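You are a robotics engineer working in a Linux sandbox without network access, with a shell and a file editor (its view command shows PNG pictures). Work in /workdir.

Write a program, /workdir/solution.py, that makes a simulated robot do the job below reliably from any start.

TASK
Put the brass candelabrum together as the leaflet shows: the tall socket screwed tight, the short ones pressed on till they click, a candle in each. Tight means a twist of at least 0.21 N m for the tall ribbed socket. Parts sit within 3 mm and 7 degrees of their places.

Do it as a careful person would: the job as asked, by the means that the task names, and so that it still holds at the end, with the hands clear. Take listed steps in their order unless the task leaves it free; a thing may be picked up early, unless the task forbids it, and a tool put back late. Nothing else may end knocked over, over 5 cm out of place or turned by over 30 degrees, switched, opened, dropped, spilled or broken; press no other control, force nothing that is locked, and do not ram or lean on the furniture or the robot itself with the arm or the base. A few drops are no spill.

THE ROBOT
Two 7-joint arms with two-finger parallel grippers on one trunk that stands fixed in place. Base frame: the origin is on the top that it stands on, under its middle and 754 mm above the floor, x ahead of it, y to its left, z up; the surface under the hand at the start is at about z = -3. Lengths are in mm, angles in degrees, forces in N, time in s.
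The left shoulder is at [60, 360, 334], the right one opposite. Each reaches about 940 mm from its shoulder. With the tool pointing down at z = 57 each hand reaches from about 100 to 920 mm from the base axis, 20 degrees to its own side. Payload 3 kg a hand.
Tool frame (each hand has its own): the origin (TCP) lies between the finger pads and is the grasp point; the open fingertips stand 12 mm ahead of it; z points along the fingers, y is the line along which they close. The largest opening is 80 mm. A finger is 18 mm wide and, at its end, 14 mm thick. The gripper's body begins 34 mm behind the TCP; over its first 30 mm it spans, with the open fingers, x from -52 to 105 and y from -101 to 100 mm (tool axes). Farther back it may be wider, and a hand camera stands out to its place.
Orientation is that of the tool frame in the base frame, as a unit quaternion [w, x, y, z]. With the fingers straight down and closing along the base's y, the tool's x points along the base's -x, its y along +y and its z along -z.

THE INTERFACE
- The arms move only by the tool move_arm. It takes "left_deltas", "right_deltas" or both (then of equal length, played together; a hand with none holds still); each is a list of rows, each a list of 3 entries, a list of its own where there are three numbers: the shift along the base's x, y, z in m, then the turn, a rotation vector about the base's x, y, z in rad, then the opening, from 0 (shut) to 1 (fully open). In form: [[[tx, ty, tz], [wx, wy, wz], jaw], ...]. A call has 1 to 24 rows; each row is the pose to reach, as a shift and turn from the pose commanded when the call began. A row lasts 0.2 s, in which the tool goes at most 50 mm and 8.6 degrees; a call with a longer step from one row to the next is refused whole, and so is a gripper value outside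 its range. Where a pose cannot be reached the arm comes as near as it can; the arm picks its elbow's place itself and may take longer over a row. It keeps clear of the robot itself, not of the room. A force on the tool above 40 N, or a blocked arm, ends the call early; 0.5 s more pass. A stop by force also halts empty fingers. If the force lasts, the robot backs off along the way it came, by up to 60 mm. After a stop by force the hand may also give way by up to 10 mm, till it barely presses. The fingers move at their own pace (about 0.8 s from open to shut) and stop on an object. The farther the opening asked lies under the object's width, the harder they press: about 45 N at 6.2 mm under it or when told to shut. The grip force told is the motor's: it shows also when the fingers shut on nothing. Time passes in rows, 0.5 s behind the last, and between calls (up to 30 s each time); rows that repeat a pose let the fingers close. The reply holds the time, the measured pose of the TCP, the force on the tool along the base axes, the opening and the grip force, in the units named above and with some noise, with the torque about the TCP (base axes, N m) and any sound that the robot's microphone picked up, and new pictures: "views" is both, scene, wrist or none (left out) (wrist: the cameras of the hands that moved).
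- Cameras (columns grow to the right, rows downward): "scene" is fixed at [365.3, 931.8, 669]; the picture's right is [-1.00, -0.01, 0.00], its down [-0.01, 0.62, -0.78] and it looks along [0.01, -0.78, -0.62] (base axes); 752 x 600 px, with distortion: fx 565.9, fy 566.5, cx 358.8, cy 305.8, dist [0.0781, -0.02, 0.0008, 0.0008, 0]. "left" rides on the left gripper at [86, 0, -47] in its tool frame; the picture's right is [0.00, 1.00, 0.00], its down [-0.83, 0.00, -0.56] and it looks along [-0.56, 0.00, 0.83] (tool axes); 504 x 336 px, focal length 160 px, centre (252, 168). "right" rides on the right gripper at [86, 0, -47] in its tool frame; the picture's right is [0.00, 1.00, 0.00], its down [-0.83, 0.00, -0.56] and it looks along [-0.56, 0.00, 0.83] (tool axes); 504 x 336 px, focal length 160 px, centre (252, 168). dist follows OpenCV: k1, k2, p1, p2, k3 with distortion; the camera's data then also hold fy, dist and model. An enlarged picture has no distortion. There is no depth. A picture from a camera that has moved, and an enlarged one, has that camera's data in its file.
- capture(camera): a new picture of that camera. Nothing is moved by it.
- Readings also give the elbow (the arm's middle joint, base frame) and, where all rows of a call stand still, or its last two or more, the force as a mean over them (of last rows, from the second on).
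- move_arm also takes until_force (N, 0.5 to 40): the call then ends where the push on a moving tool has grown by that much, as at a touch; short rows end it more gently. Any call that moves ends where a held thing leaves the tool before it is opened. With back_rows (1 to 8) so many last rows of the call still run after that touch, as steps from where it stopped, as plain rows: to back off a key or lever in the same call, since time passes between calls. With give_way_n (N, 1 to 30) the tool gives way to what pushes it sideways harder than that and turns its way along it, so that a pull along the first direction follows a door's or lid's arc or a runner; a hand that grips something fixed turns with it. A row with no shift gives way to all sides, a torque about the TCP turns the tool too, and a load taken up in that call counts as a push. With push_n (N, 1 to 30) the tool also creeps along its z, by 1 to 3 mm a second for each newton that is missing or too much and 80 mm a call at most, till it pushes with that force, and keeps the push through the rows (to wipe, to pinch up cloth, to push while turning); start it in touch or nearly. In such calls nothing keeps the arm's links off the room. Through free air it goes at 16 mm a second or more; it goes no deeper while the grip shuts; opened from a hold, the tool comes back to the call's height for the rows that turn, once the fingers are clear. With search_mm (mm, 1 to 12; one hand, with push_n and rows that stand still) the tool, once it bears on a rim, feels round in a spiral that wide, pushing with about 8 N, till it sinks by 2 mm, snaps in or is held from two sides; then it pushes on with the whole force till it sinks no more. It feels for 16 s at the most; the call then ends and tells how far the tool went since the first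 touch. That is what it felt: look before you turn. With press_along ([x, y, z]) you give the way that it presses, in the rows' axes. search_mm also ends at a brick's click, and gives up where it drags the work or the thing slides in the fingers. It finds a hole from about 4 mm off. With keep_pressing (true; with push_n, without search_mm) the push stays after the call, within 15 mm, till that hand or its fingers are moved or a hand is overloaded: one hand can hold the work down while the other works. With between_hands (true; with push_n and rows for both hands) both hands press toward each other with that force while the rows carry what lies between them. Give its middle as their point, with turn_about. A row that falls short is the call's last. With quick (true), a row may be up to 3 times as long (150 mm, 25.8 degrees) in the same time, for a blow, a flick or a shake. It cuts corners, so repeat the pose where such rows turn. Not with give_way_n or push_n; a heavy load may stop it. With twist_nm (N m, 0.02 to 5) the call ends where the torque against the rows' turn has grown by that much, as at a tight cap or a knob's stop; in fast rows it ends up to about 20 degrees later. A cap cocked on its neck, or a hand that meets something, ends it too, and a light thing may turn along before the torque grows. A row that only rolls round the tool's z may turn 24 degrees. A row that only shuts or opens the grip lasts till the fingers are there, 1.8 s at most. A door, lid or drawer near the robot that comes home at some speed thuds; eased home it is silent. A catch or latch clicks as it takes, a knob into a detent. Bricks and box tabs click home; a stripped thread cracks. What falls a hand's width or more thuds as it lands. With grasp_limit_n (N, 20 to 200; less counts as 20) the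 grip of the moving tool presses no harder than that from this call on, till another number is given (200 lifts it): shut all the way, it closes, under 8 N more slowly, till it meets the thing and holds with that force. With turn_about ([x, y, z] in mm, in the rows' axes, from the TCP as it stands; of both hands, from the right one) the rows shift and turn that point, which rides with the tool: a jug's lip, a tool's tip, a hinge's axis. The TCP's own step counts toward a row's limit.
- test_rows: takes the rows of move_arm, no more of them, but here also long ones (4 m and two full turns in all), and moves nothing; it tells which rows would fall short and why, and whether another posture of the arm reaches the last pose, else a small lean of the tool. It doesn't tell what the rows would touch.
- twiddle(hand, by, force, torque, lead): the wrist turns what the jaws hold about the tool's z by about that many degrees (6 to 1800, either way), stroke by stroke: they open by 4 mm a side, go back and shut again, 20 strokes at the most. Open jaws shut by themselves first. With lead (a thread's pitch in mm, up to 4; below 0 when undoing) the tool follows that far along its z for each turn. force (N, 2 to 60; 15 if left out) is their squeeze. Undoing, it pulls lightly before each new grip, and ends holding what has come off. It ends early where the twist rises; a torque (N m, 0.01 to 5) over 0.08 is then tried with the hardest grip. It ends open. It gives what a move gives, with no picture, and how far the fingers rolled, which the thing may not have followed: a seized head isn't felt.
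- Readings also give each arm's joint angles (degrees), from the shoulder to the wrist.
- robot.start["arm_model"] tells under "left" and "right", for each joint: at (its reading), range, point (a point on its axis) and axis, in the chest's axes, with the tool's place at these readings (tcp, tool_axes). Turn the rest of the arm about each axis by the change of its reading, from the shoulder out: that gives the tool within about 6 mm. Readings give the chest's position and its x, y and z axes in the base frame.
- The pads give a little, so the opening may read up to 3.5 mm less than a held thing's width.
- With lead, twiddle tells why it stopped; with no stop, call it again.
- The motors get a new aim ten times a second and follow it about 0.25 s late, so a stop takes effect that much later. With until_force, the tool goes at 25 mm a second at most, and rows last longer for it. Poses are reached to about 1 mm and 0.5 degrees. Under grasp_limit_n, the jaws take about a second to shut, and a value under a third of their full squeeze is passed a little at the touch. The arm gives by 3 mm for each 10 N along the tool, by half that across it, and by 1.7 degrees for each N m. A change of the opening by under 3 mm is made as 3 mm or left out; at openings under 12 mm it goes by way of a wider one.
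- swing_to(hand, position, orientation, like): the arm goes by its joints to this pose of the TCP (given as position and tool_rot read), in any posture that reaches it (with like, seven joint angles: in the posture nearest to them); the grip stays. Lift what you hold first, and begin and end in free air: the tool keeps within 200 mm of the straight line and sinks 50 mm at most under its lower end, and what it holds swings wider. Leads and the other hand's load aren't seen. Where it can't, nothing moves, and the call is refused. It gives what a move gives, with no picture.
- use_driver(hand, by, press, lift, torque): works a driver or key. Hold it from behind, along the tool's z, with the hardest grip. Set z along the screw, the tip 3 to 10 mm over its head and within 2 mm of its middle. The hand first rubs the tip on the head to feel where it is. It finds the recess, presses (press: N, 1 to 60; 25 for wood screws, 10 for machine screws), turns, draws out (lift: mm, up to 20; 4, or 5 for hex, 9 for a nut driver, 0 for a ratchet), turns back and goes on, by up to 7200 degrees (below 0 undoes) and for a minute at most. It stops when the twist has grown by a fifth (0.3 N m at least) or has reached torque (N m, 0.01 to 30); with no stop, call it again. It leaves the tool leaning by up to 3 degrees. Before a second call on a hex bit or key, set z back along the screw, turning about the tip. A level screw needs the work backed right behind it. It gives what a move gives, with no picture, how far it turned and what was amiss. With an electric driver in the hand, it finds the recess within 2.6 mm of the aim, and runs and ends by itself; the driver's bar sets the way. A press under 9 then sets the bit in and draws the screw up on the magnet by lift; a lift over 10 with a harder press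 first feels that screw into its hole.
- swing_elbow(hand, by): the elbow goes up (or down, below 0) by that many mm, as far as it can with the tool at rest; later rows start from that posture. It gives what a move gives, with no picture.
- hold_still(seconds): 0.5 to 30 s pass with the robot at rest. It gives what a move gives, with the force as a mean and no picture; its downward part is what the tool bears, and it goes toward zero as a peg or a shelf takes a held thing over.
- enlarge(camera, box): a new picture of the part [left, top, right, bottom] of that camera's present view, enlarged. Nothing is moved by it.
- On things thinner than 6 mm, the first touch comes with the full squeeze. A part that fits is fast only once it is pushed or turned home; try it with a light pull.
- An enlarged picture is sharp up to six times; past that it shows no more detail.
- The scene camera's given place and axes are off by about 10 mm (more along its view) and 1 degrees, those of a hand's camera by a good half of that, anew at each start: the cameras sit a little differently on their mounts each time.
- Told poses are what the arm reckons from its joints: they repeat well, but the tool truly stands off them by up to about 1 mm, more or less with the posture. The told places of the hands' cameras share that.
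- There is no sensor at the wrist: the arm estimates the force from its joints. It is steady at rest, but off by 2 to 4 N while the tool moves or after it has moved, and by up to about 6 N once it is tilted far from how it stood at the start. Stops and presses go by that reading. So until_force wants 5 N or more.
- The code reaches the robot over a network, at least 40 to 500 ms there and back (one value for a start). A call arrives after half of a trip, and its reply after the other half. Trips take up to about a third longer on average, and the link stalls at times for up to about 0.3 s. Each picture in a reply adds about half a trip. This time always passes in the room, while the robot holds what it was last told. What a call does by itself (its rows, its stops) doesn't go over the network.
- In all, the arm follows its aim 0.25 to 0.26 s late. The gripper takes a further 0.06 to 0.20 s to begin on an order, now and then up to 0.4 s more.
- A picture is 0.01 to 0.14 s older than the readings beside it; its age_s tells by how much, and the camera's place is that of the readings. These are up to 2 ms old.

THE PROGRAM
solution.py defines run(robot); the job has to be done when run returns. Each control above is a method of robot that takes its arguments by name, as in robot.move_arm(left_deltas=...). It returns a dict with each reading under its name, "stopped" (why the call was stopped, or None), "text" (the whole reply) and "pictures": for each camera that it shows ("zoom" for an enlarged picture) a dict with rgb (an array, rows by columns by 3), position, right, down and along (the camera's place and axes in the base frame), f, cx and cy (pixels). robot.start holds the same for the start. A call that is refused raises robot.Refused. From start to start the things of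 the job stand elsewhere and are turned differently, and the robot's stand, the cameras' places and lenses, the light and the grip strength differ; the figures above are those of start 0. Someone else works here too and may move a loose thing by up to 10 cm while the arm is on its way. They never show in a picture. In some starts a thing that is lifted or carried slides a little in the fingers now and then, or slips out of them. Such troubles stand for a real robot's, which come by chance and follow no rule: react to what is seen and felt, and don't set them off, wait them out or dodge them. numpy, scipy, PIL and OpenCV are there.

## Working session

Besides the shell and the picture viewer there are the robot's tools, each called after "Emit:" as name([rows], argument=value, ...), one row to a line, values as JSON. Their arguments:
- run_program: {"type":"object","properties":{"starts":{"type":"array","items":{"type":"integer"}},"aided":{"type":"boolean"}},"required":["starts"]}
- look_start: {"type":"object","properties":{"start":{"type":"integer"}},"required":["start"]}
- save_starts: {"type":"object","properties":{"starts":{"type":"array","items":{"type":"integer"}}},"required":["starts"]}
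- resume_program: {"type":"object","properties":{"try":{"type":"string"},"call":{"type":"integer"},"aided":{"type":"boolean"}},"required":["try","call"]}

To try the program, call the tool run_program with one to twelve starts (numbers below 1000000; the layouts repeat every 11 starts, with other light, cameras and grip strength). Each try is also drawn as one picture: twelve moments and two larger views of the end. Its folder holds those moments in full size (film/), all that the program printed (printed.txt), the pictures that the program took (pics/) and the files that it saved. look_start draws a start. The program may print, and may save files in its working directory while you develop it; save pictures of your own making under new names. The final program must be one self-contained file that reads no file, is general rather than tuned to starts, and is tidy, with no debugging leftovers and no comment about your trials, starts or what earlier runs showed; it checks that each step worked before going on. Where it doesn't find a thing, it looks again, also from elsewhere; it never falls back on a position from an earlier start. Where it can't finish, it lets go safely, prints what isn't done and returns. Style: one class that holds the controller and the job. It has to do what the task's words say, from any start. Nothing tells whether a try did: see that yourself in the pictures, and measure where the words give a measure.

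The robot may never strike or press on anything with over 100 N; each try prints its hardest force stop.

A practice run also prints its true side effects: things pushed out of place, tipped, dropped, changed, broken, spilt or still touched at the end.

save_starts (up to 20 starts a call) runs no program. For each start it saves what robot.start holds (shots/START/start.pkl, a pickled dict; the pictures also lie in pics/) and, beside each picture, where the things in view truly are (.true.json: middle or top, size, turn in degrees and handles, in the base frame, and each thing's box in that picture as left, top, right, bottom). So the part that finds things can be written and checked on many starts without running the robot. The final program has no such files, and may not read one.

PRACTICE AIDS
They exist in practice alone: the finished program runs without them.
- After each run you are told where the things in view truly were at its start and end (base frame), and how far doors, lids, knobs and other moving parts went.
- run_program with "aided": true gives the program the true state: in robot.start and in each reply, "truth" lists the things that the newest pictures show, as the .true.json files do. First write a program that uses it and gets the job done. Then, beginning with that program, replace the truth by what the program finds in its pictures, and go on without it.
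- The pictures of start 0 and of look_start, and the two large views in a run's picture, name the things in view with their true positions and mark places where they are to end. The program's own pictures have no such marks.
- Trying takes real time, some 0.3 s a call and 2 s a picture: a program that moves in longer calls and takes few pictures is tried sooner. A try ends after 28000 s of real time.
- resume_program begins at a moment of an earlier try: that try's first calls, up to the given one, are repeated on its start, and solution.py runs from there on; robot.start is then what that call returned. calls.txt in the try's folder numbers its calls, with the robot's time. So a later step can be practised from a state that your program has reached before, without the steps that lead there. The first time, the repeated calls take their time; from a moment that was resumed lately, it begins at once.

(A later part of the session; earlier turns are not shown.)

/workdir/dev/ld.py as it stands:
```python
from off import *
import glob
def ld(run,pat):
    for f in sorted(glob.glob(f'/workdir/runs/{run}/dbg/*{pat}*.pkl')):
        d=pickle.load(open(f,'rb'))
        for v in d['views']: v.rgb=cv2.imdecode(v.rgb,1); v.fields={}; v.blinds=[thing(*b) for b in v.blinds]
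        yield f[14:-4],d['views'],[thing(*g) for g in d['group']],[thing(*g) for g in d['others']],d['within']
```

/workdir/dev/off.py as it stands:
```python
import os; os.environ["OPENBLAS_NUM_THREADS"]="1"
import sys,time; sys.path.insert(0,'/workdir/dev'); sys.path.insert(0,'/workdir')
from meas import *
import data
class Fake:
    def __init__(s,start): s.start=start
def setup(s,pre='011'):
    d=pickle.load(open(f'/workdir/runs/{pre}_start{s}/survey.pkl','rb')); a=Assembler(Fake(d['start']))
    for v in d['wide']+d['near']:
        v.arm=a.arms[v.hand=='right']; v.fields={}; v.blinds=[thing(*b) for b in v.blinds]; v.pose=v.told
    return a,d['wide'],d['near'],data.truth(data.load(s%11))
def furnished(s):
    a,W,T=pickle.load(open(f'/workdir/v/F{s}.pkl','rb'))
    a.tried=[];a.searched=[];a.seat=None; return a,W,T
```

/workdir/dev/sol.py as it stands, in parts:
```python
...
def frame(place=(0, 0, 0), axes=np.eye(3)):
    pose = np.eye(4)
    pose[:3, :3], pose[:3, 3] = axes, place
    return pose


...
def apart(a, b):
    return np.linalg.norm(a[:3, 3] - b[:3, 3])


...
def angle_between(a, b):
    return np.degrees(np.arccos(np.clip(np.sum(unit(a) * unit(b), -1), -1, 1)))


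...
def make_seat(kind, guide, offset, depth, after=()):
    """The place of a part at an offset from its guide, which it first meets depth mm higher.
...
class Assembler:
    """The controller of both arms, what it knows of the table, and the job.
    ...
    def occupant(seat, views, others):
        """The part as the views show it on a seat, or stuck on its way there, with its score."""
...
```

```bash
cd /workdir/dev && cat > u8.py <<'E'
from ld import *
import sys
n=0
for name,views,group,others,w in ld(sys.argv[1]+'_start*','check_short'):
    old=group[0]; pan=min((o for o in others if o.kind=='pan'),key=lambda o:apart(o.pose,old.pose))
    seat=make_seat('short socket',pan,frame(3*Z),10.5)
    import io,contextlib
    with contextlib.redirect_stdout(io.StringIO()): new=Assembler.occupant(seat,views,others)
    n+=1; a,b=(angle_between(x.pose[:3,2],Z) for x in (old,new))
    if abs(a-b)>0.8 or apart(old.pose,new.pose)>1.2: print(name,round(a,1),round(b,1),(old.pose-seat.pose)[:3,3].round(1),(new.pose-seat.pose)[:3,3].round(1),round(new.score,2),flush=True)
print(n,'checked')
E
(timeout 150 python3 u8.py 061 > /tmp/a.txt 2>&1 &); timeout 150 python3 u8.py 067; sleep 3; cat /tmp/a.txt
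```

```text
067_start79/dbg/0803_077_check_short_socket 2.0 8.4 [ 0.3 -0.4 12.6] [-2.2 -0.6 -0.1] 0.23
067_start79/dbg/0813_078_check_short_socket 2.7 10.6 [ 4.1 -0.   2.5] [-0.9  2.1  1.3] 0.22
067_start79/dbg/0822_079_check_short_socket 1.7 10.4 [4.7 0.  3.4] [-1.2  2.7  1.2] 0.37
94 checked
061_start59/dbg/0894_064_check_short_socket 4.5 5.1 [1.  3.6 4.5] [ 5.9 -1.6 -0.1] 0.34
061_start59/dbg/0903_065_check_short_socket 3.9 7.5 [ 2.  -1.6 -2. ] [0.8 4.9 2.5] 0.32
061_start59/dbg/0912_066_check_short_socket 3.7 1.7 [-1.8 -1.1  9.6] [-1.3 -0.  13. ] 0.3
061_start59/dbg/0971_070_check_short_socket 2.8 10.0 [-1.2  1.5  1.4] [4.1 4.6 0.5] 0.35
061_start59/dbg/0980_071_check_short_socket 5.4 8.8 [ 0.2  0.9 14.7] [ 1.7 -2.   1.5] 0.27
061_start59/dbg/0989_072_check_short_socket 1.0 9.4 [-1.7  2.3 10.7] [ 0.6 -2.1 -0.4] 0.27
061_start59/dbg/1052_076_check_short_socket 6.8 10.1 [ 6.   2.1 -3. ] [ 1.7  5.6 -0.4] 0.36
061_start59/dbg/1061_077_check_short_socket 1.7 11.7 [ 2.   1.2 11.2] [-0.4 -1.8 -0.1] 0.27
061_start59/dbg/1072_078_check_short_socket 2.1 7.4 [0.6 0.  9. ] [-0.9  1.5  0.3] 0.25
061_start72/dbg/0747_068_check_short_socket 1.1 7.9 [-0.6  0.6 12. ] [ 2.2  0.6 -1. ] 0.22
061_start72/dbg/0757_069_check_short_socket 2.2 9.4 [-0.6 -1.  14.9] [-1.8 -0.9 -0. ] 0.25
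061_start72/dbg/0766_070_check_short_socket 9.7 14.6 [-0.   8.9 11.1] [3.9 5.6 1.8] 0.37
90 checked
```

```bash
cd /workdir && cmp solution.py dev/final_v71.py && echo same && python3 -m py_compile solution.py && wc solution.py
```

```text
same
  1806  12824 101316 solution.py
```

Emit:
run_program(starts=[101,102,103,104,105,106,107,108,109,154,155])

```text
start 101: the program ran to its end; ended at 2105 s after 1250 calls; force stops 0; side effects: none; picture: runs/071_start101/film.png
truly, at the start (base frame, mm): candelabrum foot middle [234.0, 93.0, 82.0], turned 156.0 degrees; tall column middle [319.0, 476.0, 39.0], turned -95.0 degrees; brass ball middle [226.0, 554.0, 12.0], turned 176.0 degrees; curved arm middle [445.0, 365.0, 19.0], turned -95.0 degrees; curved arm middle [384.0, 370.0, 19.0], turned -95.0 degrees; drip pan middle [213.0, 322.0, 9.0], turned -122.0 degrees; short candle middle [401.0, -99.0, 54.0], turned -95.0 degrees; drip pan middle [312.0, 326.0, 9.0], turned -95.0 degrees; short candle middle [397.0, -151.0, 54.0], turned -95.0 degrees; drip pan middle [240.0, 463.0, 9.0], turned 169.0 degrees; short candle middle [392.0, -202.0, 54.0], turned -95.0 degrees; drip pan middle [286.0, 237.0, 7.0], turned -147.0 degrees; short candle middle [388.0, -254.0, 54.0], turned -95.0 degrees; short candle middle [383.0, -306.0, 54.0], turned -95.0 degrees; tall ribbed socket middle [337.0, -113.0, 21.0], turned -173.0 degrees; short socket middle [282.0, -144.0, 19.0], turned 47.0 degrees
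truly, at the end (base frame, mm): candelabrum foot middle [234.0, 92.0, 82.0], turned 156.0 degrees; tall column middle [234.0, 93.0, 59.0], turned -7.0 degrees; brass ball middle [233.0, 93.0, 141.0], turned -88.0 degrees; curved arm middle [235.0, 93.0, 125.0], turned -114.0 degrees; curved arm middle [234.0, 92.0, 109.0], turned -24.0 degrees; drip pan middle [194.0, 1.0, 131.0], turned 109.0 degrees; short candle middle [144.0, 133.0, 179.0], turned -24.0 degrees; drip pan middle [234.0, 93.0, 161.0], turned -44.0 degrees; short candle middle [326.0, 52.0, 179.0], turned -85.0 degrees; drip pan middle [326.0, 51.0, 115.0], turned 84.0 degrees; short candle middle [194.0, 2.0, 195.0], turned -115.0 degrees; drip pan middle [275.0, 184.0, 131.0], turned 53.0 degrees; short candle middle [275.0, 184.0, 195.0], turned -54.0 degrees; drip pan middle [144.0, 134.0, 115.0], turned -146.0 degrees; short candle middle [234.0, 93.0, 241.0], turned -159.0 degrees; tall ribbed socket middle [234.0, 92.0, 187.0], turned -5.0 degrees
The tall socket is tight at 0.42 N m.

start 102: the program ran to its end; ended at 1808 s after 1126 calls; force stops 0; side effects: none; picture: runs/071_start102/film.png
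truly, at the start (base frame, mm): candelabrum foot middle [296.0, 114.0, 81.0], turned -159.0 degrees; tall column middle [262.0, 520.0, 39.0], turned 156.0 degrees; brass ball middle [151.0, 545.0, 9.0], turned -168.0 degrees; curved arm middle [419.0, 389.0, 19.0], turned -91.0 degrees; curved arm middle [357.0, 390.0, 19.0], turned -91.0 degrees; drip pan middle [290.0, 416.0, 8.0], turned -91.0 degrees; short candle middle [409.0, -77.0, 54.0], turned -91.0 degrees; drip pan middle [289.0, 341.0, 8.0], turned -91.0 degrees; short candle middle [409.0, -128.0, 54.0], turned -91.0 degrees; drip pan middle [209.0, 406.0, 8.0], turned -90.0 degrees; short candle middle [408.0, -180.0, 54.0], turned -91.0 degrees; drip pan middle [270.0, 259.0, 8.0], turned -5.0 degrees; short candle middle [407.0, -232.0, 54.0], turned -91.0 degrees; short candle middle [407.0, -284.0, 54.0], turned -91.0 degrees; tall ribbed socket middle [345.0, -65.0, 20.0], turned 104.0 degrees; short socket middle [285.0, -134.0, 19.0], turned 111.0 degrees
truly, at the end (base frame, mm): candelabrum foot middle [297.0, 115.0, 81.0], turned -159.0 degrees; tall column middle [298.0, 115.0, 59.0], turned 40.0 degrees; brass ball middle [297.0, 115.0, 141.0], turned 124.0 degrees; curved arm middle [297.0, 115.0, 109.0], turned 22.0 degrees; curved arm middle [297.0, 115.0, 125.0], turned -69.0 degrees; drip pan middle [333.0, 21.0, 130.0], turned 21.0 degrees; short candle middle [204.0, 78.0, 179.0], turned -54.0 degrees; drip pan middle [390.0, 153.0, 114.0], turned -23.0 degrees; short candle middle [390.0, 152.0, 179.0], turned -69.0 degrees; drip pan middle [260.0, 208.0, 130.0], turned -9.0 degrees; short candle middle [333.0, 22.0, 195.0], turned -39.0 degrees; drip pan middle [296.0,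 115.0, 160.0], turned 16.0 degrees; short candle middle [261.0, 208.0, 195.0], turned -54.0 degrees; drip pan middle [204.0, 78.0, 114.0], turned 0.0 degrees; short candle middle [297.0, 115.0, 241.0], turned -113.0 degrees; tall ribbed socket middle [297.0, 115.0, 187.0], turned -36.0 degrees
The tall socket is tight at 0.29 N m.

start 103: the program ran to its end; ended at 2491 s after 1294 calls; force stops 0; side effects: none; picture: runs/071_start103/film.png
truly, at the start (base frame, mm): candelabrum foot middle [238.0, 105.0, 83.0], turned -3.0 degrees; tall column middle [216.0, 555.0, 31.0], turned 132.0 degrees; brass ball middle [205.0, 498.0, 21.0], turned -90.0 degrees; curved arm middle [411.0, 400.0, 20.0], turned -90.0 degrees; curved arm middle [349.0, 399.0, 20.0], turned -90.0 degrees; drip pan middle [281.0, 424.0, 10.0], turned -90.0 degrees; short candle middle [433.0, -64.0, 56.0], turned -90.0 degrees; drip pan middle [279.0, 308.0, 10.0], turned 74.0 degrees; short candle middle [433.0, -116.0, 56.0], turned -90.0 degrees; drip pan middle [162.0, 431.0, 7.0], turned 140.0 degrees; short candle middle [433.0, -168.0, 56.0], turned -90.0 degrees; drip pan middle [208.0, 326.0, 10.0], turned 60.0 degrees; short candle middle [433.0, -220.0, 56.0], turned -90.0 degrees; short candle middle [433.0, -272.0, 56.0], turned -90.0 degrees; tall ribbed socket middle [372.0, -46.0, 22.0], turned 145.0 degrees; short socket middle [391.0, -114.0, 21.0], turned 62.0 degrees
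truly, at the end (base frame, mm): candelabrum foot middle [238.0, 105.0, 83.0], turned -3.0 degrees; tall column middle [238.0, 106.0, 61.0], turned 83.0 degrees; brass ball middle [238.0, 105.0, 143.0], turned -137.0 degrees; curved arm middle [238.0, 105.0, 126.0], turned 87.0 degrees; curved arm middle [238.0, 105.0, 110.0], turned -3.0 degrees; drip pan middle [137.0, 111.0, 116.0], turned -48.0 degrees; short candle middle [138.0, 111.0, 181.0], turned -3.0 degrees; drip pan middle [237.0, 105.0, 162.0], turned 116.0 degrees; short candle middle [338.0, 99.0, 181.0], turned -109.0 degrees; drip pan middle [244.0, 205.0, 132.0], turned -115.0 degrees; short candle middle [232.0, 6.0, 197.0], turned -48.0 degrees; drip pan middle [233.0, 6.0, 132.0], turned -93.0 degrees; short candle middle [244.0, 205.0, 197.0], turned -65.0 degrees; drip pan middle [337.0, 100.0, 116.0], turned -63.0 degrees; short candle middle [238.0, 106.0, 243.0], turned -95.0 degrees; tall ribbed socket middle [238.0, 105.0, 189.0], turned 4.0 degrees
The tall socket is tight at 0.40 N m.

start 104: the program ran to its end; ended at 1939 s after 1136 calls; force stops 0; side effects: none; picture: runs/071_start104/film.png
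truly, at the start (base frame, mm): candelabrum foot middle [365.0, 78.0, 86.0], turned 157.0 degrees; tall column middle [241.0, 575.0, 34.0], turned 125.0 degrees; brass ball middle [328.0, 565.0, 16.0], turned -15.0 degrees; curved arm middle [477.0, 358.0, 23.0], turned -102.0 degrees; curved arm middle [398.0, 304.0, 23.0], turned 80.0 degrees; drip pan middle [428.0, 506.0, 13.0], turned -110.0 degrees; short candle middle [374.0, -86.0, 59.0], turned -102.0 degrees; drip pan middle [339.0, 337.0, 13.0], turned -102.0 degrees; short candle middle [363.0, -137.0, 59.0], turned -102.0 degrees; drip pan middle [269.0, 440.0, 13.0], turned 44.0 degrees; short candle middle [352.0, -188.0, 59.0], turned -102.0 degrees; drip pan middle [263.0, 359.0, 13.0], turned 39.0 degrees; short candle middle [342.0, -239.0, 59.0], turned -102.0 degrees; short candle middle [331.0, -289.0, 59.0], turned -102.0 degrees; tall ribbed socket middle [248.0, -84.0, 25.0], turned 166.0 degrees; short socket middle [273.0, -195.0, 24.0], turned -86.0 degrees
truly, at the end (base frame, mm): candelabrum foot middle [365.0, 78.0, 86.0], turned 157.0 degrees; tall column middle [366.0, 77.0, 64.0], turned 71.0 degrees; brass ball middle [365.0, 79.0, 146.0], turned -105.0 degrees; curved arm middle [365.0, 78.0, 129.0], turned -114.0 degrees; curved arm middle [365.0, 78.0, 113.0], turned -23.0 degrees; drip pan middle [406.0, 170.0, 135.0], turned 112.0 degrees; short candle middle [273.0, 117.0, 184.0], turned -98.0 degrees; drip pan middle [365.0, 78.0, 165.0], turned -172.0 degrees; short candle middle [457.0, 39.0, 184.0], turned -53.0 degrees; drip pan middle [325.0, -14.0, 135.0], turned -69.0 degrees; short candle middle [325.0, -14.0, 200.0], turned -98.0 degrees; drip pan middle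 [457.0, 38.0, 119.0], turned 1.0 degrees; short candle middle [405.0, 169.0, 200.0], turned -54.0 degrees; drip pan middle [273.0, 117.0, 119.0], turned -19.0 degrees; short candle middle [365.0, 78.0, 246.0], turned -24.0 degrees; tall ribbed socket middle [365.0, 78.0, 192.0], turned -31.0 degrees
The tall socket is tight at 0.51 N m.

start 105: the program ran to its end; ended at 2235 s after 1291 calls; force stops 0; side effects: none; picture: runs/071_start105/film.png
truly, at the start (base frame, mm): candelabrum foot middle [230.0, 119.0, 83.0], turned -118.0 degrees; tall column middle [125.0, 484.0, 30.0], turned 107.0 degrees; brass ball middle [261.0, 482.0, 20.0], turned -38.0 degrees; curved arm middle [397.0, 391.0, 20.0], turned -89.0 degrees; curved arm middle [335.0, 391.0, 20.0], turned -89.0 degrees; drip pan middle [267.0, 415.0, 10.0], turned -89.0 degrees; short candle middle [397.0, -75.0, 55.0], turned -89.0 degrees; drip pan middle [268.0, 340.0, 10.0], turned -89.0 degrees; short candle middle [398.0, -127.0, 55.0], turned -89.0 degrees; drip pan middle [197.0, 379.0, 10.0], turned -89.0 degrees; short candle middle [398.0, -179.0, 55.0], turned -89.0 degrees; drip pan middle [174.0, 292.0, 10.0], turned -154.0 degrees; short candle middle [399.0, -231.0, 55.0], turned -89.0 degrees; short candle middle [400.0, -283.0, 55.0], turned -89.0 degrees; tall ribbed socket middle [268.0, -110.0, 22.0], turned 121.0 degrees; short socket middle [330.0, -142.0, 20.0], turned -125.0 degrees
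truly, at the end (base frame, mm): candelabrum foot middle [230.0, 119.0, 83.0], turned -118.0 degrees; tall column middle [231.0, 119.0, 60.0], turned 19.0 degrees; brass ball middle [229.0, 119.0, 142.0], turned -126.0 degrees; curved arm middle [230.0, 119.0, 126.0], turned -118.0 degrees; curved arm middle [230.0, 119.0, 110.0], turned -27.0 degrees; drip pan middle [184.0, 30.0, 132.0], turned -27.0 degrees; short candle middle [141.0, 164.0, 180.0], turned -72.0 degrees; drip pan middle [230.0, 119.0, 162.0], turned -57.0 degrees; short candle middle [319.0, 74.0, 180.0], turned -132.0 degrees; drip pan middle [319.0, 74.0, 116.0], turned 50.0 degrees; short candle middle [184.0, 30.0, 196.0], turned -131.0 degrees; drip pan middle [277.0, 208.0, 132.0], turned -137.0 degrees; short candle middle [276.0, 208.0, 196.0], turned -89.0 degrees; drip pan middle [140.0, 164.0, 116.0], turned -146.0 degrees; short candle middle [230.0, 119.0, 242.0], turned -57.0 degrees; tall ribbed socket middle [230.0, 119.0, 188.0], turned -12.0 degrees
The tall socket is tight at 0.27 N m.

start 106: the program ran to its end; ended at 2106 s after 1406 calls; force stops 0; side effects: none; picture: runs/071_start106/film.png
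truly, at the start (base frame, mm): candelabrum foot middle [250.0, 138.0, 78.0], turned 114.0 degrees; tall column middle [206.0, 523.0, 36.0], turned -27.0 degrees; curved arm middle [380.0, 407.0, 16.0], turned -91.0 degrees; curved arm middle [314.0, 365.0, 16.0], turned -97.0 degrees; drip pan middle [250.0, 433.0, 5.0], turned -91.0 degrees; short candle middle [371.0, -59.0, 51.0], turned -91.0 degrees; drip pan middle [224.0, 364.0, 5.0], turned 86.0 degrees; short candle middle [370.0, -111.0, 51.0], turned -91.0 degrees; drip pan middle [158.0, 426.0, 5.0], turned -176.0 degrees; short candle middle [370.0, -163.0, 51.0], turned -91.0 degrees; drip pan middle [169.0, 296.0, 5.0], turned 149.0 degrees; short candle middle [369.0, -215.0, 51.0], turned -91.0 degrees; drip pan middle [129.0, -135.0, 3.0], turned -19.0 degrees; short candle middle [369.0, -267.0, 51.0], turned -91.0 degrees; tall ribbed socket middle [317.0, -82.0, 17.0], turned -106.0 degrees; short socket middle [275.0, -153.0, 21.0], turned -91.0 degrees
truly, at the end (base frame, mm): candelabrum foot middle [250.0, 138.0, 78.0], turned 114.0 degrees; tall column middle [250.0, 138.0, 56.0], turned -122.0 degrees; brass ball middle [250.0, 138.0, 138.0], turned -15.0 degrees; curved arm middle [250.0, 138.0, 122.0], turned -66.0 degrees; curved arm middle [250.0, 138.0, 106.0], turned -156.0 degrees; drip pan middle [341.0, 179.0, 111.0], turned -141.0 degrees; short candle middle [159.0, 98.0, 176.0], turned -66.0 degrees; drip pan middle [159.0, 97.0, 111.0], turned -39.0 degrees; short candle middle [341.0, 179.0, 176.0], turned -111.0 degrees; drip pan middle [210.0, 230.0, 127.0], turned 119.0 degrees; short candle middle [291.0, 47.0, 192.0], turned -35.0 degrees; drip pan middle [291.0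, 46.0, 127.0], turned -18.0 degrees; short candle middle [209.0, 230.0, 192.0], turned -111.0 degrees; drip pan middle [250.0, 138.0, 157.0], turned -22.0 degrees; short candle middle [249.0, 138.0, 238.0], turned -50.0 degrees; tall ribbed socket middle [250.0, 138.0, 184.0], turned -43.0 degrees
The tall socket is tight at 0.38 N m.

start 107: the program ran to its end; ended at 2498 s after 1277 calls; force stops 0; side effects: none; picture: runs/071_start107/film.png
truly, at the start (base frame, mm): candelabrum foot middle [263.0, 109.0, 84.0], turned -109.0 degrees; tall column middle [262.0, 530.0, 42.0], turned 55.0 degrees; brass ball middle [202.0, 529.0, 22.0], turned -2.0 degrees; curved arm middle [422.0, 411.0, 21.0], turned -96.0 degrees; curved arm middle [360.0, 417.0, 21.0], turned -96.0 degrees; drip pan middle [295.0, 449.0, 11.0], turned -96.0 degrees; short candle middle [371.0, -52.0, 57.0], turned -96.0 degrees; drip pan middle [288.0, 374.0, 11.0], turned -96.0 degrees; short candle middle [366.0, -104.0, 57.0], turned -96.0 degrees; drip pan middle [189.0, 433.0, 11.0], turned -10.0 degrees; short candle middle [360.0, -156.0, 57.0], turned -96.0 degrees; drip pan middle [226.0, 291.0, 10.0], turned -50.0 degrees; short candle middle [355.0, -207.0, 57.0], turned -96.0 degrees; short candle middle [350.0, -259.0, 57.0], turned -96.0 degrees; tall ribbed socket middle [253.0, -68.0, 23.0], turned 89.0 degrees; short socket middle [310.0, -72.0, 22.0], turned -148.0 degrees
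truly, at the end (base frame, mm): candelabrum foot middle [263.0, 109.0, 84.0], turned -109.0 degrees; tall column middle [263.0, 110.0, 62.0], turned -23.0 degrees; brass ball middle [263.0, 109.0, 144.0], turned -111.0 degrees; curved arm middle [263.0, 109.0, 127.0], turned -109.0 degrees; curved arm middle [263.0, 109.0, 111.0], turned -19.0 degrees; drip pan middle [230.0, 14.0, 133.0], turned -160.0 degrees; short candle middle [168.0, 141.0, 182.0], turned -50.0 degrees; drip pan middle [262.0, 110.0, 163.0], turned -39.0 degrees; short candle middle [358.0, 78.0, 182.0], turned -94.0 degrees; drip pan middle [295.0, 204.0, 133.0], turned -15.0 degrees; short candle middle [230.0, 14.0, 198.0], turned -33.0 degrees; drip pan middle [167.0, 141.0, 117.0], turned -115.0 degrees; short candle middle [295.0, 204.0, 198.0], turned -49.0 degrees; drip pan middle [358.0, 78.0, 117.0], turned 42.0 degrees; short candle middle [263.0, 109.0, 244.0], turned -4.0 degrees; tall ribbed socket middle [263.0, 109.0, 190.0], turned -68.0 degrees
The tall socket is tight at 0.48 N m.

start 108: the program ran to its end; ended at 1856 s after 1252 calls; force stops 0; side effects: none; picture: runs/071_start108/film.png
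truly, at the start (base frame, mm): candelabrum foot middle [379.0, 153.0, 82.0], turned 178.0 degrees; tall column middle [311.0, 516.0, 39.0], turned -103.0 degrees; brass ball middle [188.0, 529.0, 13.0], turned 119.0 degrees; curved arm middle [435.0, 418.0, 19.0], turned -95.0 degrees; curved arm middle [373.0, 424.0, 19.0], turned -95.0 degrees; drip pan middle [314.0, 444.0, 9.0], turned -160.0 degrees; short candle middle [386.0, -46.0, 54.0], turned -95.0 degrees; drip pan middle [315.0, 371.0, 9.0], turned 78.0 degrees; short candle middle [381.0, -97.0, 54.0], turned -95.0 degrees; drip pan middle [219.0, 443.0, 9.0], turned 26.0 degrees; short candle middle [377.0, -149.0, 54.0], turned -95.0 degrees; drip pan middle [236.0, 333.0, 9.0], turned 142.0 degrees; short candle middle [372.0, -201.0, 54.0], turned -95.0 degrees; drip pan middle [254.0, -139.0, 9.0], turned -123.0 degrees; short candle middle [367.0, -253.0, 54.0], turned -95.0 degrees; tall ribbed socket middle [266.0, -9.0, 20.0], turned -154.0 degrees
truly, at the end (base frame, mm): candelabrum foot middle [380.0, 150.0, 82.0], turned 176.0 degrees; tall column middle [380.0, 151.0, 59.0], turned -168.0 degrees; brass ball middle [380.0, 151.0, 141.0], turned 54.0 degrees; curved arm middle [380.0, 150.0, 109.0], turned 176.0 degrees; curved arm middle [380.0, 150.0, 125.0], turned -93.0 degrees; drip pan middle [375.0, 50.0, 130.0], turned 137.0 degrees; short candle middle [280.0, 157.0, 179.0], turned -94.0 degrees; drip pan middle [280.0, 158.0, 114.0], turned 119.0 degrees; short candle middle [480.0, 142.0, 179.0], turned -124.0 degrees; drip pan middle [384.0, 250.0, 130.0], turned 39.0 degrees; short candle middle [374.0, 50.0, 195.0], turned -32.0 degrees; drip pan middle [480.0, 143.0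, 114.0], turned 137.0 degrees; short candle middle [384.0, 250.0, 195.0], turned 12.0 degrees; drip pan middle [379.0, 150.0, 160.0], turned -117.0 degrees; short candle middle [380.0, 150.0, 241.0], turned -48.0 degrees; tall ribbed socket middle [380.0, 150.0, 187.0], turned 11.0 degrees
The tall socket is tight at 0.47 N m.

start 109: the program ran to its end; ended at 2449 s after 1478 calls; force stops 1, the hardest at 40 N; side effects: none; picture: runs/071_start109/film.png
truly, at the start (base frame, mm): candelabrum foot middle [261.0, 118.0, 83.0], turned 51.0 degrees; tall column middle [250.0, 626.0, 12.0], turned -28.0 degrees; brass ball middle [265.0, 515.0, 20.0], turned -104.0 degrees; curved arm middle [440.0, 369.0, 20.0], turned -104.0 degrees; curved arm middle [380.0, 384.0, 20.0], turned -104.0 degrees; drip pan middle [320.0, 424.0, 10.0], turned -104.0 degrees; short candle middle [323.0, -82.0, 55.0], turned -104.0 degrees; drip pan middle [309.0, 337.0, 10.0], turned -171.0 degrees; short candle middle [310.0, -133.0, 55.0], turned -104.0 degrees; drip pan middle [243.0, 451.0, 10.0], turned 39.0 degrees; short candle middle [298.0, -183.0, 55.0], turned -104.0 degrees; drip pan middle [193.0, 362.0, 10.0], turned 15.0 degrees; short candle middle [285.0, -234.0, 55.0], turned -104.0 degrees; drip pan middle [97.0, -66.0, 10.0], turned -85.0 degrees; short candle middle [273.0, -284.0, 55.0], turned -104.0 degrees; tall ribbed socket middle [272.0, -86.0, 22.0], turned -85.0 degrees
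truly, at the end (base frame, mm): candelabrum foot middle [262.0, 118.0, 83.0], turned 50.0 degrees; tall column middle [262.0, 118.0, 60.0], turned 122.0 degrees; brass ball middle [262.0, 118.0, 142.0], turned 140.0 degrees; curved arm middle [261.0, 118.0, 110.0], turned -40.0 degrees; curved arm middle [261.0, 118.0, 126.0], turned -129.0 degrees; drip pan middle [184.0, 182.0, 115.0], turned -114.0 degrees; short candle middle [185.0, 182.0, 180.0], turned -70.0 degrees; drip pan middle [261.0, 118.0, 161.0], turned 120.0 degrees; short candle middle [339.0, 54.0, 180.0], turned -114.0 degrees; drip pan middle [197.0, 41.0, 131.0], turned -75.0 degrees; short candle middle [199.0, 40.0, 196.0], turned -40.0 degrees; drip pan middle [324.0, 195.0, 131.0], turned 5.0 degrees; short candle middle [326.0, 196.0, 196.0], turned -85.0 degrees; drip pan middle [338.0, 54.0, 115.0], turned -95.0 degrees; short candle middle [261.0, 119.0, 242.0], turned -174.0 degrees; tall ribbed socket middle [262.0, 118.0, 188.0], turned -62.0 degrees
The tall socket is tight at 0.68 N m.

start 154: the program ran to its end; ended at 1890 s after 1215 calls; force stops 0; side effects: none; picture: runs/071_start154/film.png
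truly, at the start (base frame, mm): candelabrum foot middle [377.0, 104.0, 85.0], turned -19.0 degrees; tall column middle [331.0, 477.0, 42.0], turned -99.0 degrees; brass ball middle [259.0, 553.0, 12.0], turned -135.0 degrees; curved arm middle [449.0, 358.0, 22.0], turned -99.0 degrees; curved arm middle [388.0, 367.0, 22.0], turned -99.0 degrees; drip pan middle [232.0, 289.0, 12.0], turned 140.0 degrees; short candle middle [381.0, -103.0, 57.0], turned -100.0 degrees; drip pan middle [323.0, 403.0, 12.0], turned -89.0 degrees; short candle middle [372.0, -154.0, 57.0], turned -100.0 degrees; drip pan middle [250.0, 378.0, 12.0], turned -99.0 degrees; short candle middle [363.0, -206.0, 57.0], turned -100.0 degrees; drip pan middle [306.0, 250.0, 12.0], turned -82.0 degrees; short candle middle [354.0, -257.0, 57.0], turned -100.0 degrees; drip pan middle [147.0, -272.0, 12.0], turned -179.0 degrees; short candle middle [345.0, -308.0, 57.0], turned -100.0 degrees; tall ribbed socket middle [316.0, -152.0, 24.0], turned -151.0 degrees
truly, at the end (base frame, mm): candelabrum foot middle [377.0, 104.0, 85.0], turned -19.0 degrees; tall column middle [377.0, 103.0, 62.0], turned -180.0 degrees; brass ball middle [377.0, 104.0, 144.0], turned 99.0 degrees; curved arm middle [377.0, 104.0, 128.0], turned -109.0 degrees; curved arm middle [377.0, 104.0, 112.0], turned 161.0 degrees; drip pan middle [282.0, 136.0, 118.0], turned 62.0 degrees; short candle middle [283.0, 137.0, 182.0], turned -64.0 degrees; drip pan middle [473.0, 72.0, 118.0], turned -63.0 degrees; short candle middle [472.0, 72.0, 182.0], turned -93.0 degrees; drip pan middle [345.0, 9.0, 134.0], turned -162.0 degrees; short candle middle [345.0, 9.0, 198.0], turned -63.0 degrees; drip pan middle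 [378.0, 103.0, 164.0], turned -73.0 degrees; short candle middle [409.0, 198.0, 198.0], turned 12.0 degrees; drip pan middle [409.0, 198.0, 134.0], turned 9.0 degrees; short candle middle [377.0, 104.0, 244.0], turned -6.0 degrees; tall ribbed socket middle [377.0, 104.0, 190.0], turned 161.0 degrees
The tall socket is tight at 0.45 N m.

start 155: the program ran to its end; ended at 1961 s after 1319 calls; force stops 0; side effects: none; picture: runs/071_start155/film.png
truly, at the start (base frame, mm): candelabrum foot middle [217.0, 102.0, 81.0], turned -35.0 degrees; tall column middle [321.0, 506.0, 38.0], turned -99.0 degrees; brass ball middle [221.0, 529.0, 18.0], turned -105.0 degrees; curved arm middle [439.0, 387.0, 18.0], turned -99.0 degrees; curved arm middle [378.0, 396.0, 18.0], turned -99.0 degrees; drip pan middle [315.0, 432.0, 8.0], turned -99.0 degrees; short candle middle [371.0, -75.0, 53.0], turned -98.0 degrees; drip pan middle [303.0, 358.0, 8.0], turned -99.0 degrees; short candle middle [364.0, -126.0, 53.0], turned -98.0 degrees; drip pan middle [199.0, 437.0, 6.0], turned -33.0 degrees; short candle middle [357.0, -178.0, 53.0], turned -98.0 degrees; drip pan middle [202.0, 342.0, 8.0], turned 159.0 degrees; short candle middle [350.0, -229.0, 53.0], turned -98.0 degrees; drip pan middle [175.0, -181.0, 8.0], turned -61.0 degrees; short candle middle [343.0, -281.0, 53.0], turned -98.0 degrees; tall ribbed socket middle [424.0, -234.0, 10.0], turned -1.0 degrees
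truly, at the end (base frame, mm): candelabrum foot middle [217.0, 102.0, 81.0], turned -35.0 degrees; tall column middle [217.0, 103.0, 58.0], turned -177.0 degrees; brass ball middle [218.0, 102.0, 140.0], turned 132.0 degrees; curved arm middle [217.0, 102.0, 124.0], turned -123.0 degrees; curved arm middle [217.0, 102.0, 108.0], turned -35.0 degrees; drip pan middle [299.0, 46.0, 114.0], turned 166.0 degrees; short candle middle [300.0, 45.0, 178.0], turned -94.0 degrees; drip pan middle [217.0, 102.0, 160.0], turned -43.0 degrees; short candle middle [163.0, 18.0, 194.0], turned -168.0 degrees; drip pan middle [163.0, 18.0, 130.0], turned 61.0 degrees; short candle middle [271.0, 186.0, 194.0], turned -48.0 degrees; drip pan middle [272.0, 186.0, 130.0], turned -89.0 degrees; short candle middle [135.0, 158.0, 178.0], turned -170.0 degrees; drip pan middle [135.0, 159.0, 114.0], turned 99.0 degrees; short candle middle [217.0, 102.0, 240.0], turned -153.0 degrees; tall ribbed socket middle [217.0, 102.0, 186.0], turned 28.0 degrees
The tall socket is tight at 0.51 N m.
```

```bash
cd /workdir && for s in 101 102 103 104 105 106 107 108 109 154 155; do echo "=== $s"; cat runs/071_start$s/printed.txt | head -40; done; ls runs/071_start101 runs/071_start101/film
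```

```text
=== 101
The tall socket is tight at 0.42 N m.
=== 102
The tall socket is tight at 0.29 N m.
=== 103
The tall socket is tight at 0.40 N m.
=== 104
The tall socket is tight at 0.51 N m.
=== 105
The tall socket is tight at 0.27 N m.
=== 106
The tall socket is tight at 0.38 N m.
=== 107
The tall socket is tight at 0.48 N m.
=== 108
The tall socket is tight at 0.47 N m.
=== 109
The tall socket is tight at 0.68 N m.
=== 154
The tall socket is tight at 0.45 N m.
=== 155
The tall socket is tight at 0.51 N m.
runs/071_start101:
calls.txt
film
film.png
pics
printed.txt
solution.py

runs/071_start101/film:
00_0s.png
01_52s.png
02_132s.png
03_186s.png
04_292s.png
05_469s.png
06_753s.png
07_980s.png
08_1211s.png
09_1414s.png
10_1740s.png
11_2105s.png
```

```bash
cd /workdir && head -5 runs/071_start109/calls.txt | cut -c1-400; for s in 101 102 103 104 105 106 107 108 109 154 155; do echo "=== $s"; grep -n -i -E "click|thud|crack|left the|slid|slip|above 40|force stop" runs/071_start$s/calls.txt | cut -c1-260 | head -20; done
```

```text
1 1.2 s move_arm
2 2.8 s move_arm
3 3.0 s test_rows
4 6.8 s move_arm
5 7.0 s test_rows
=== 101
=== 102
=== 103
=== 104
=== 105
=== 106
=== 107
=== 108
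=== 109
=== 154
=== 155
```

```bash
cd /workdir && python3 - <<'E'
from PIL import Image, ImageDraw
S=[101,102,103,104,105,106,107,108,109,154,155]
im=Image.open('runs/071_start101/film.png'); print(im.size)
import glob
for s in S[:1]:
    print(Image.open(sorted(glob.glob(f'runs/071_start{s}/film/*.png'))[-1]).size)
    print(sorted(glob.glob(f'runs/071_start{s}/pics/*.png'))[-10:])
E
cat dev/mz.py; grep -n "print(" solution.py; grep -n -i "click" solution.py
```

```text
(1280, 1000)
(640, 400)
['runs/071_start101/pics/947_zoom.png', 'runs/071_start101/pics/949_zoom.png', 'runs/071_start101/pics/962_zoom.png', 'runs/071_start101/pics/965_zoom.png', 'runs/071_start101/pics/971_zoom.png', 'runs/071_start101/pics/974_zoom.png', 'runs/071_start101/pics/978_zoom.png', 'runs/071_start101/pics/980_zoom.png', 'runs/071_start101/pics/987_zoom.png', 'runs/071_start101/pics/998_zoom.png']
import sys,glob,os,json,numpy as np,cv2
def pics(run):
    r='/workdir/runs/'+run
    L=[l.split() for l in open(r+'/calls.txt')]
    e=[(int(l[0]),float(l[1])) for l in L if l[-1]=='enlarge']
    F=sorted(glob.glob(r+'/pics/*zoom.png'),key=lambda f:int(os.path.basename(f).split('_')[0]))
    return [(n,t,f) for (n,t),f in zip(e[len(e)-len(F):],F)]
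if __name__=='__main__':
    run,a,b=sys.argv[1],int(sys.argv[2]),int(sys.argv[3]); w=int(sys.argv[5]) if sys.argv[5:] else 252
    P=pics(run); N={n for n,_,_ in P}
    P=[p for p in P if a<=p[0]<=b and not any(all(p[0]+k+j in N for j in range(6)) for k in range(-5,1))]
    ims=[]
    for n,t,f in P:
        im=cv2.resize(cv2.imread(f),(w,w*2//3),interpolation=cv2.INTER_AREA); im=np.clip(im*1.3,0,255).astype(np.uint8)
        cv2.putText(im,'%d t%.0f'%(n,t),(2,12),0,0.42,(0,255,0),1); ims.append(im)
    c=1512//w
    while len(ims)%c: ims.append(ims[0]*0)
    cv2.imwrite('/workdir/v/%s.png'%sys.argv[4],np.vstack([np.hstack(ims[i:i+c]) for i in range(0,len(ims),c)])); print(len(P))
1549:                print(f"The tall socket is tight at {twist:.2f} N m.")
1799:            print(f"Not finished: {trouble}. Not in place: {', '.join(left) or 'nothing that is known'}.")
646:    and fast once it is tight or has clicked.
701:        sounds = [sound for sound in ("snap", "click", "pop") if sound in str(reply.get("heard"))]
1592:        """Presses on a socket's rim, harder and harder, till it clicks and is home; gives the arm that did it."""
1608:            raise RuntimeError("the short socket does not click")
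1780:        candles[0].after = sockets  # the jolt of one click can tip a socket that clicked before
```

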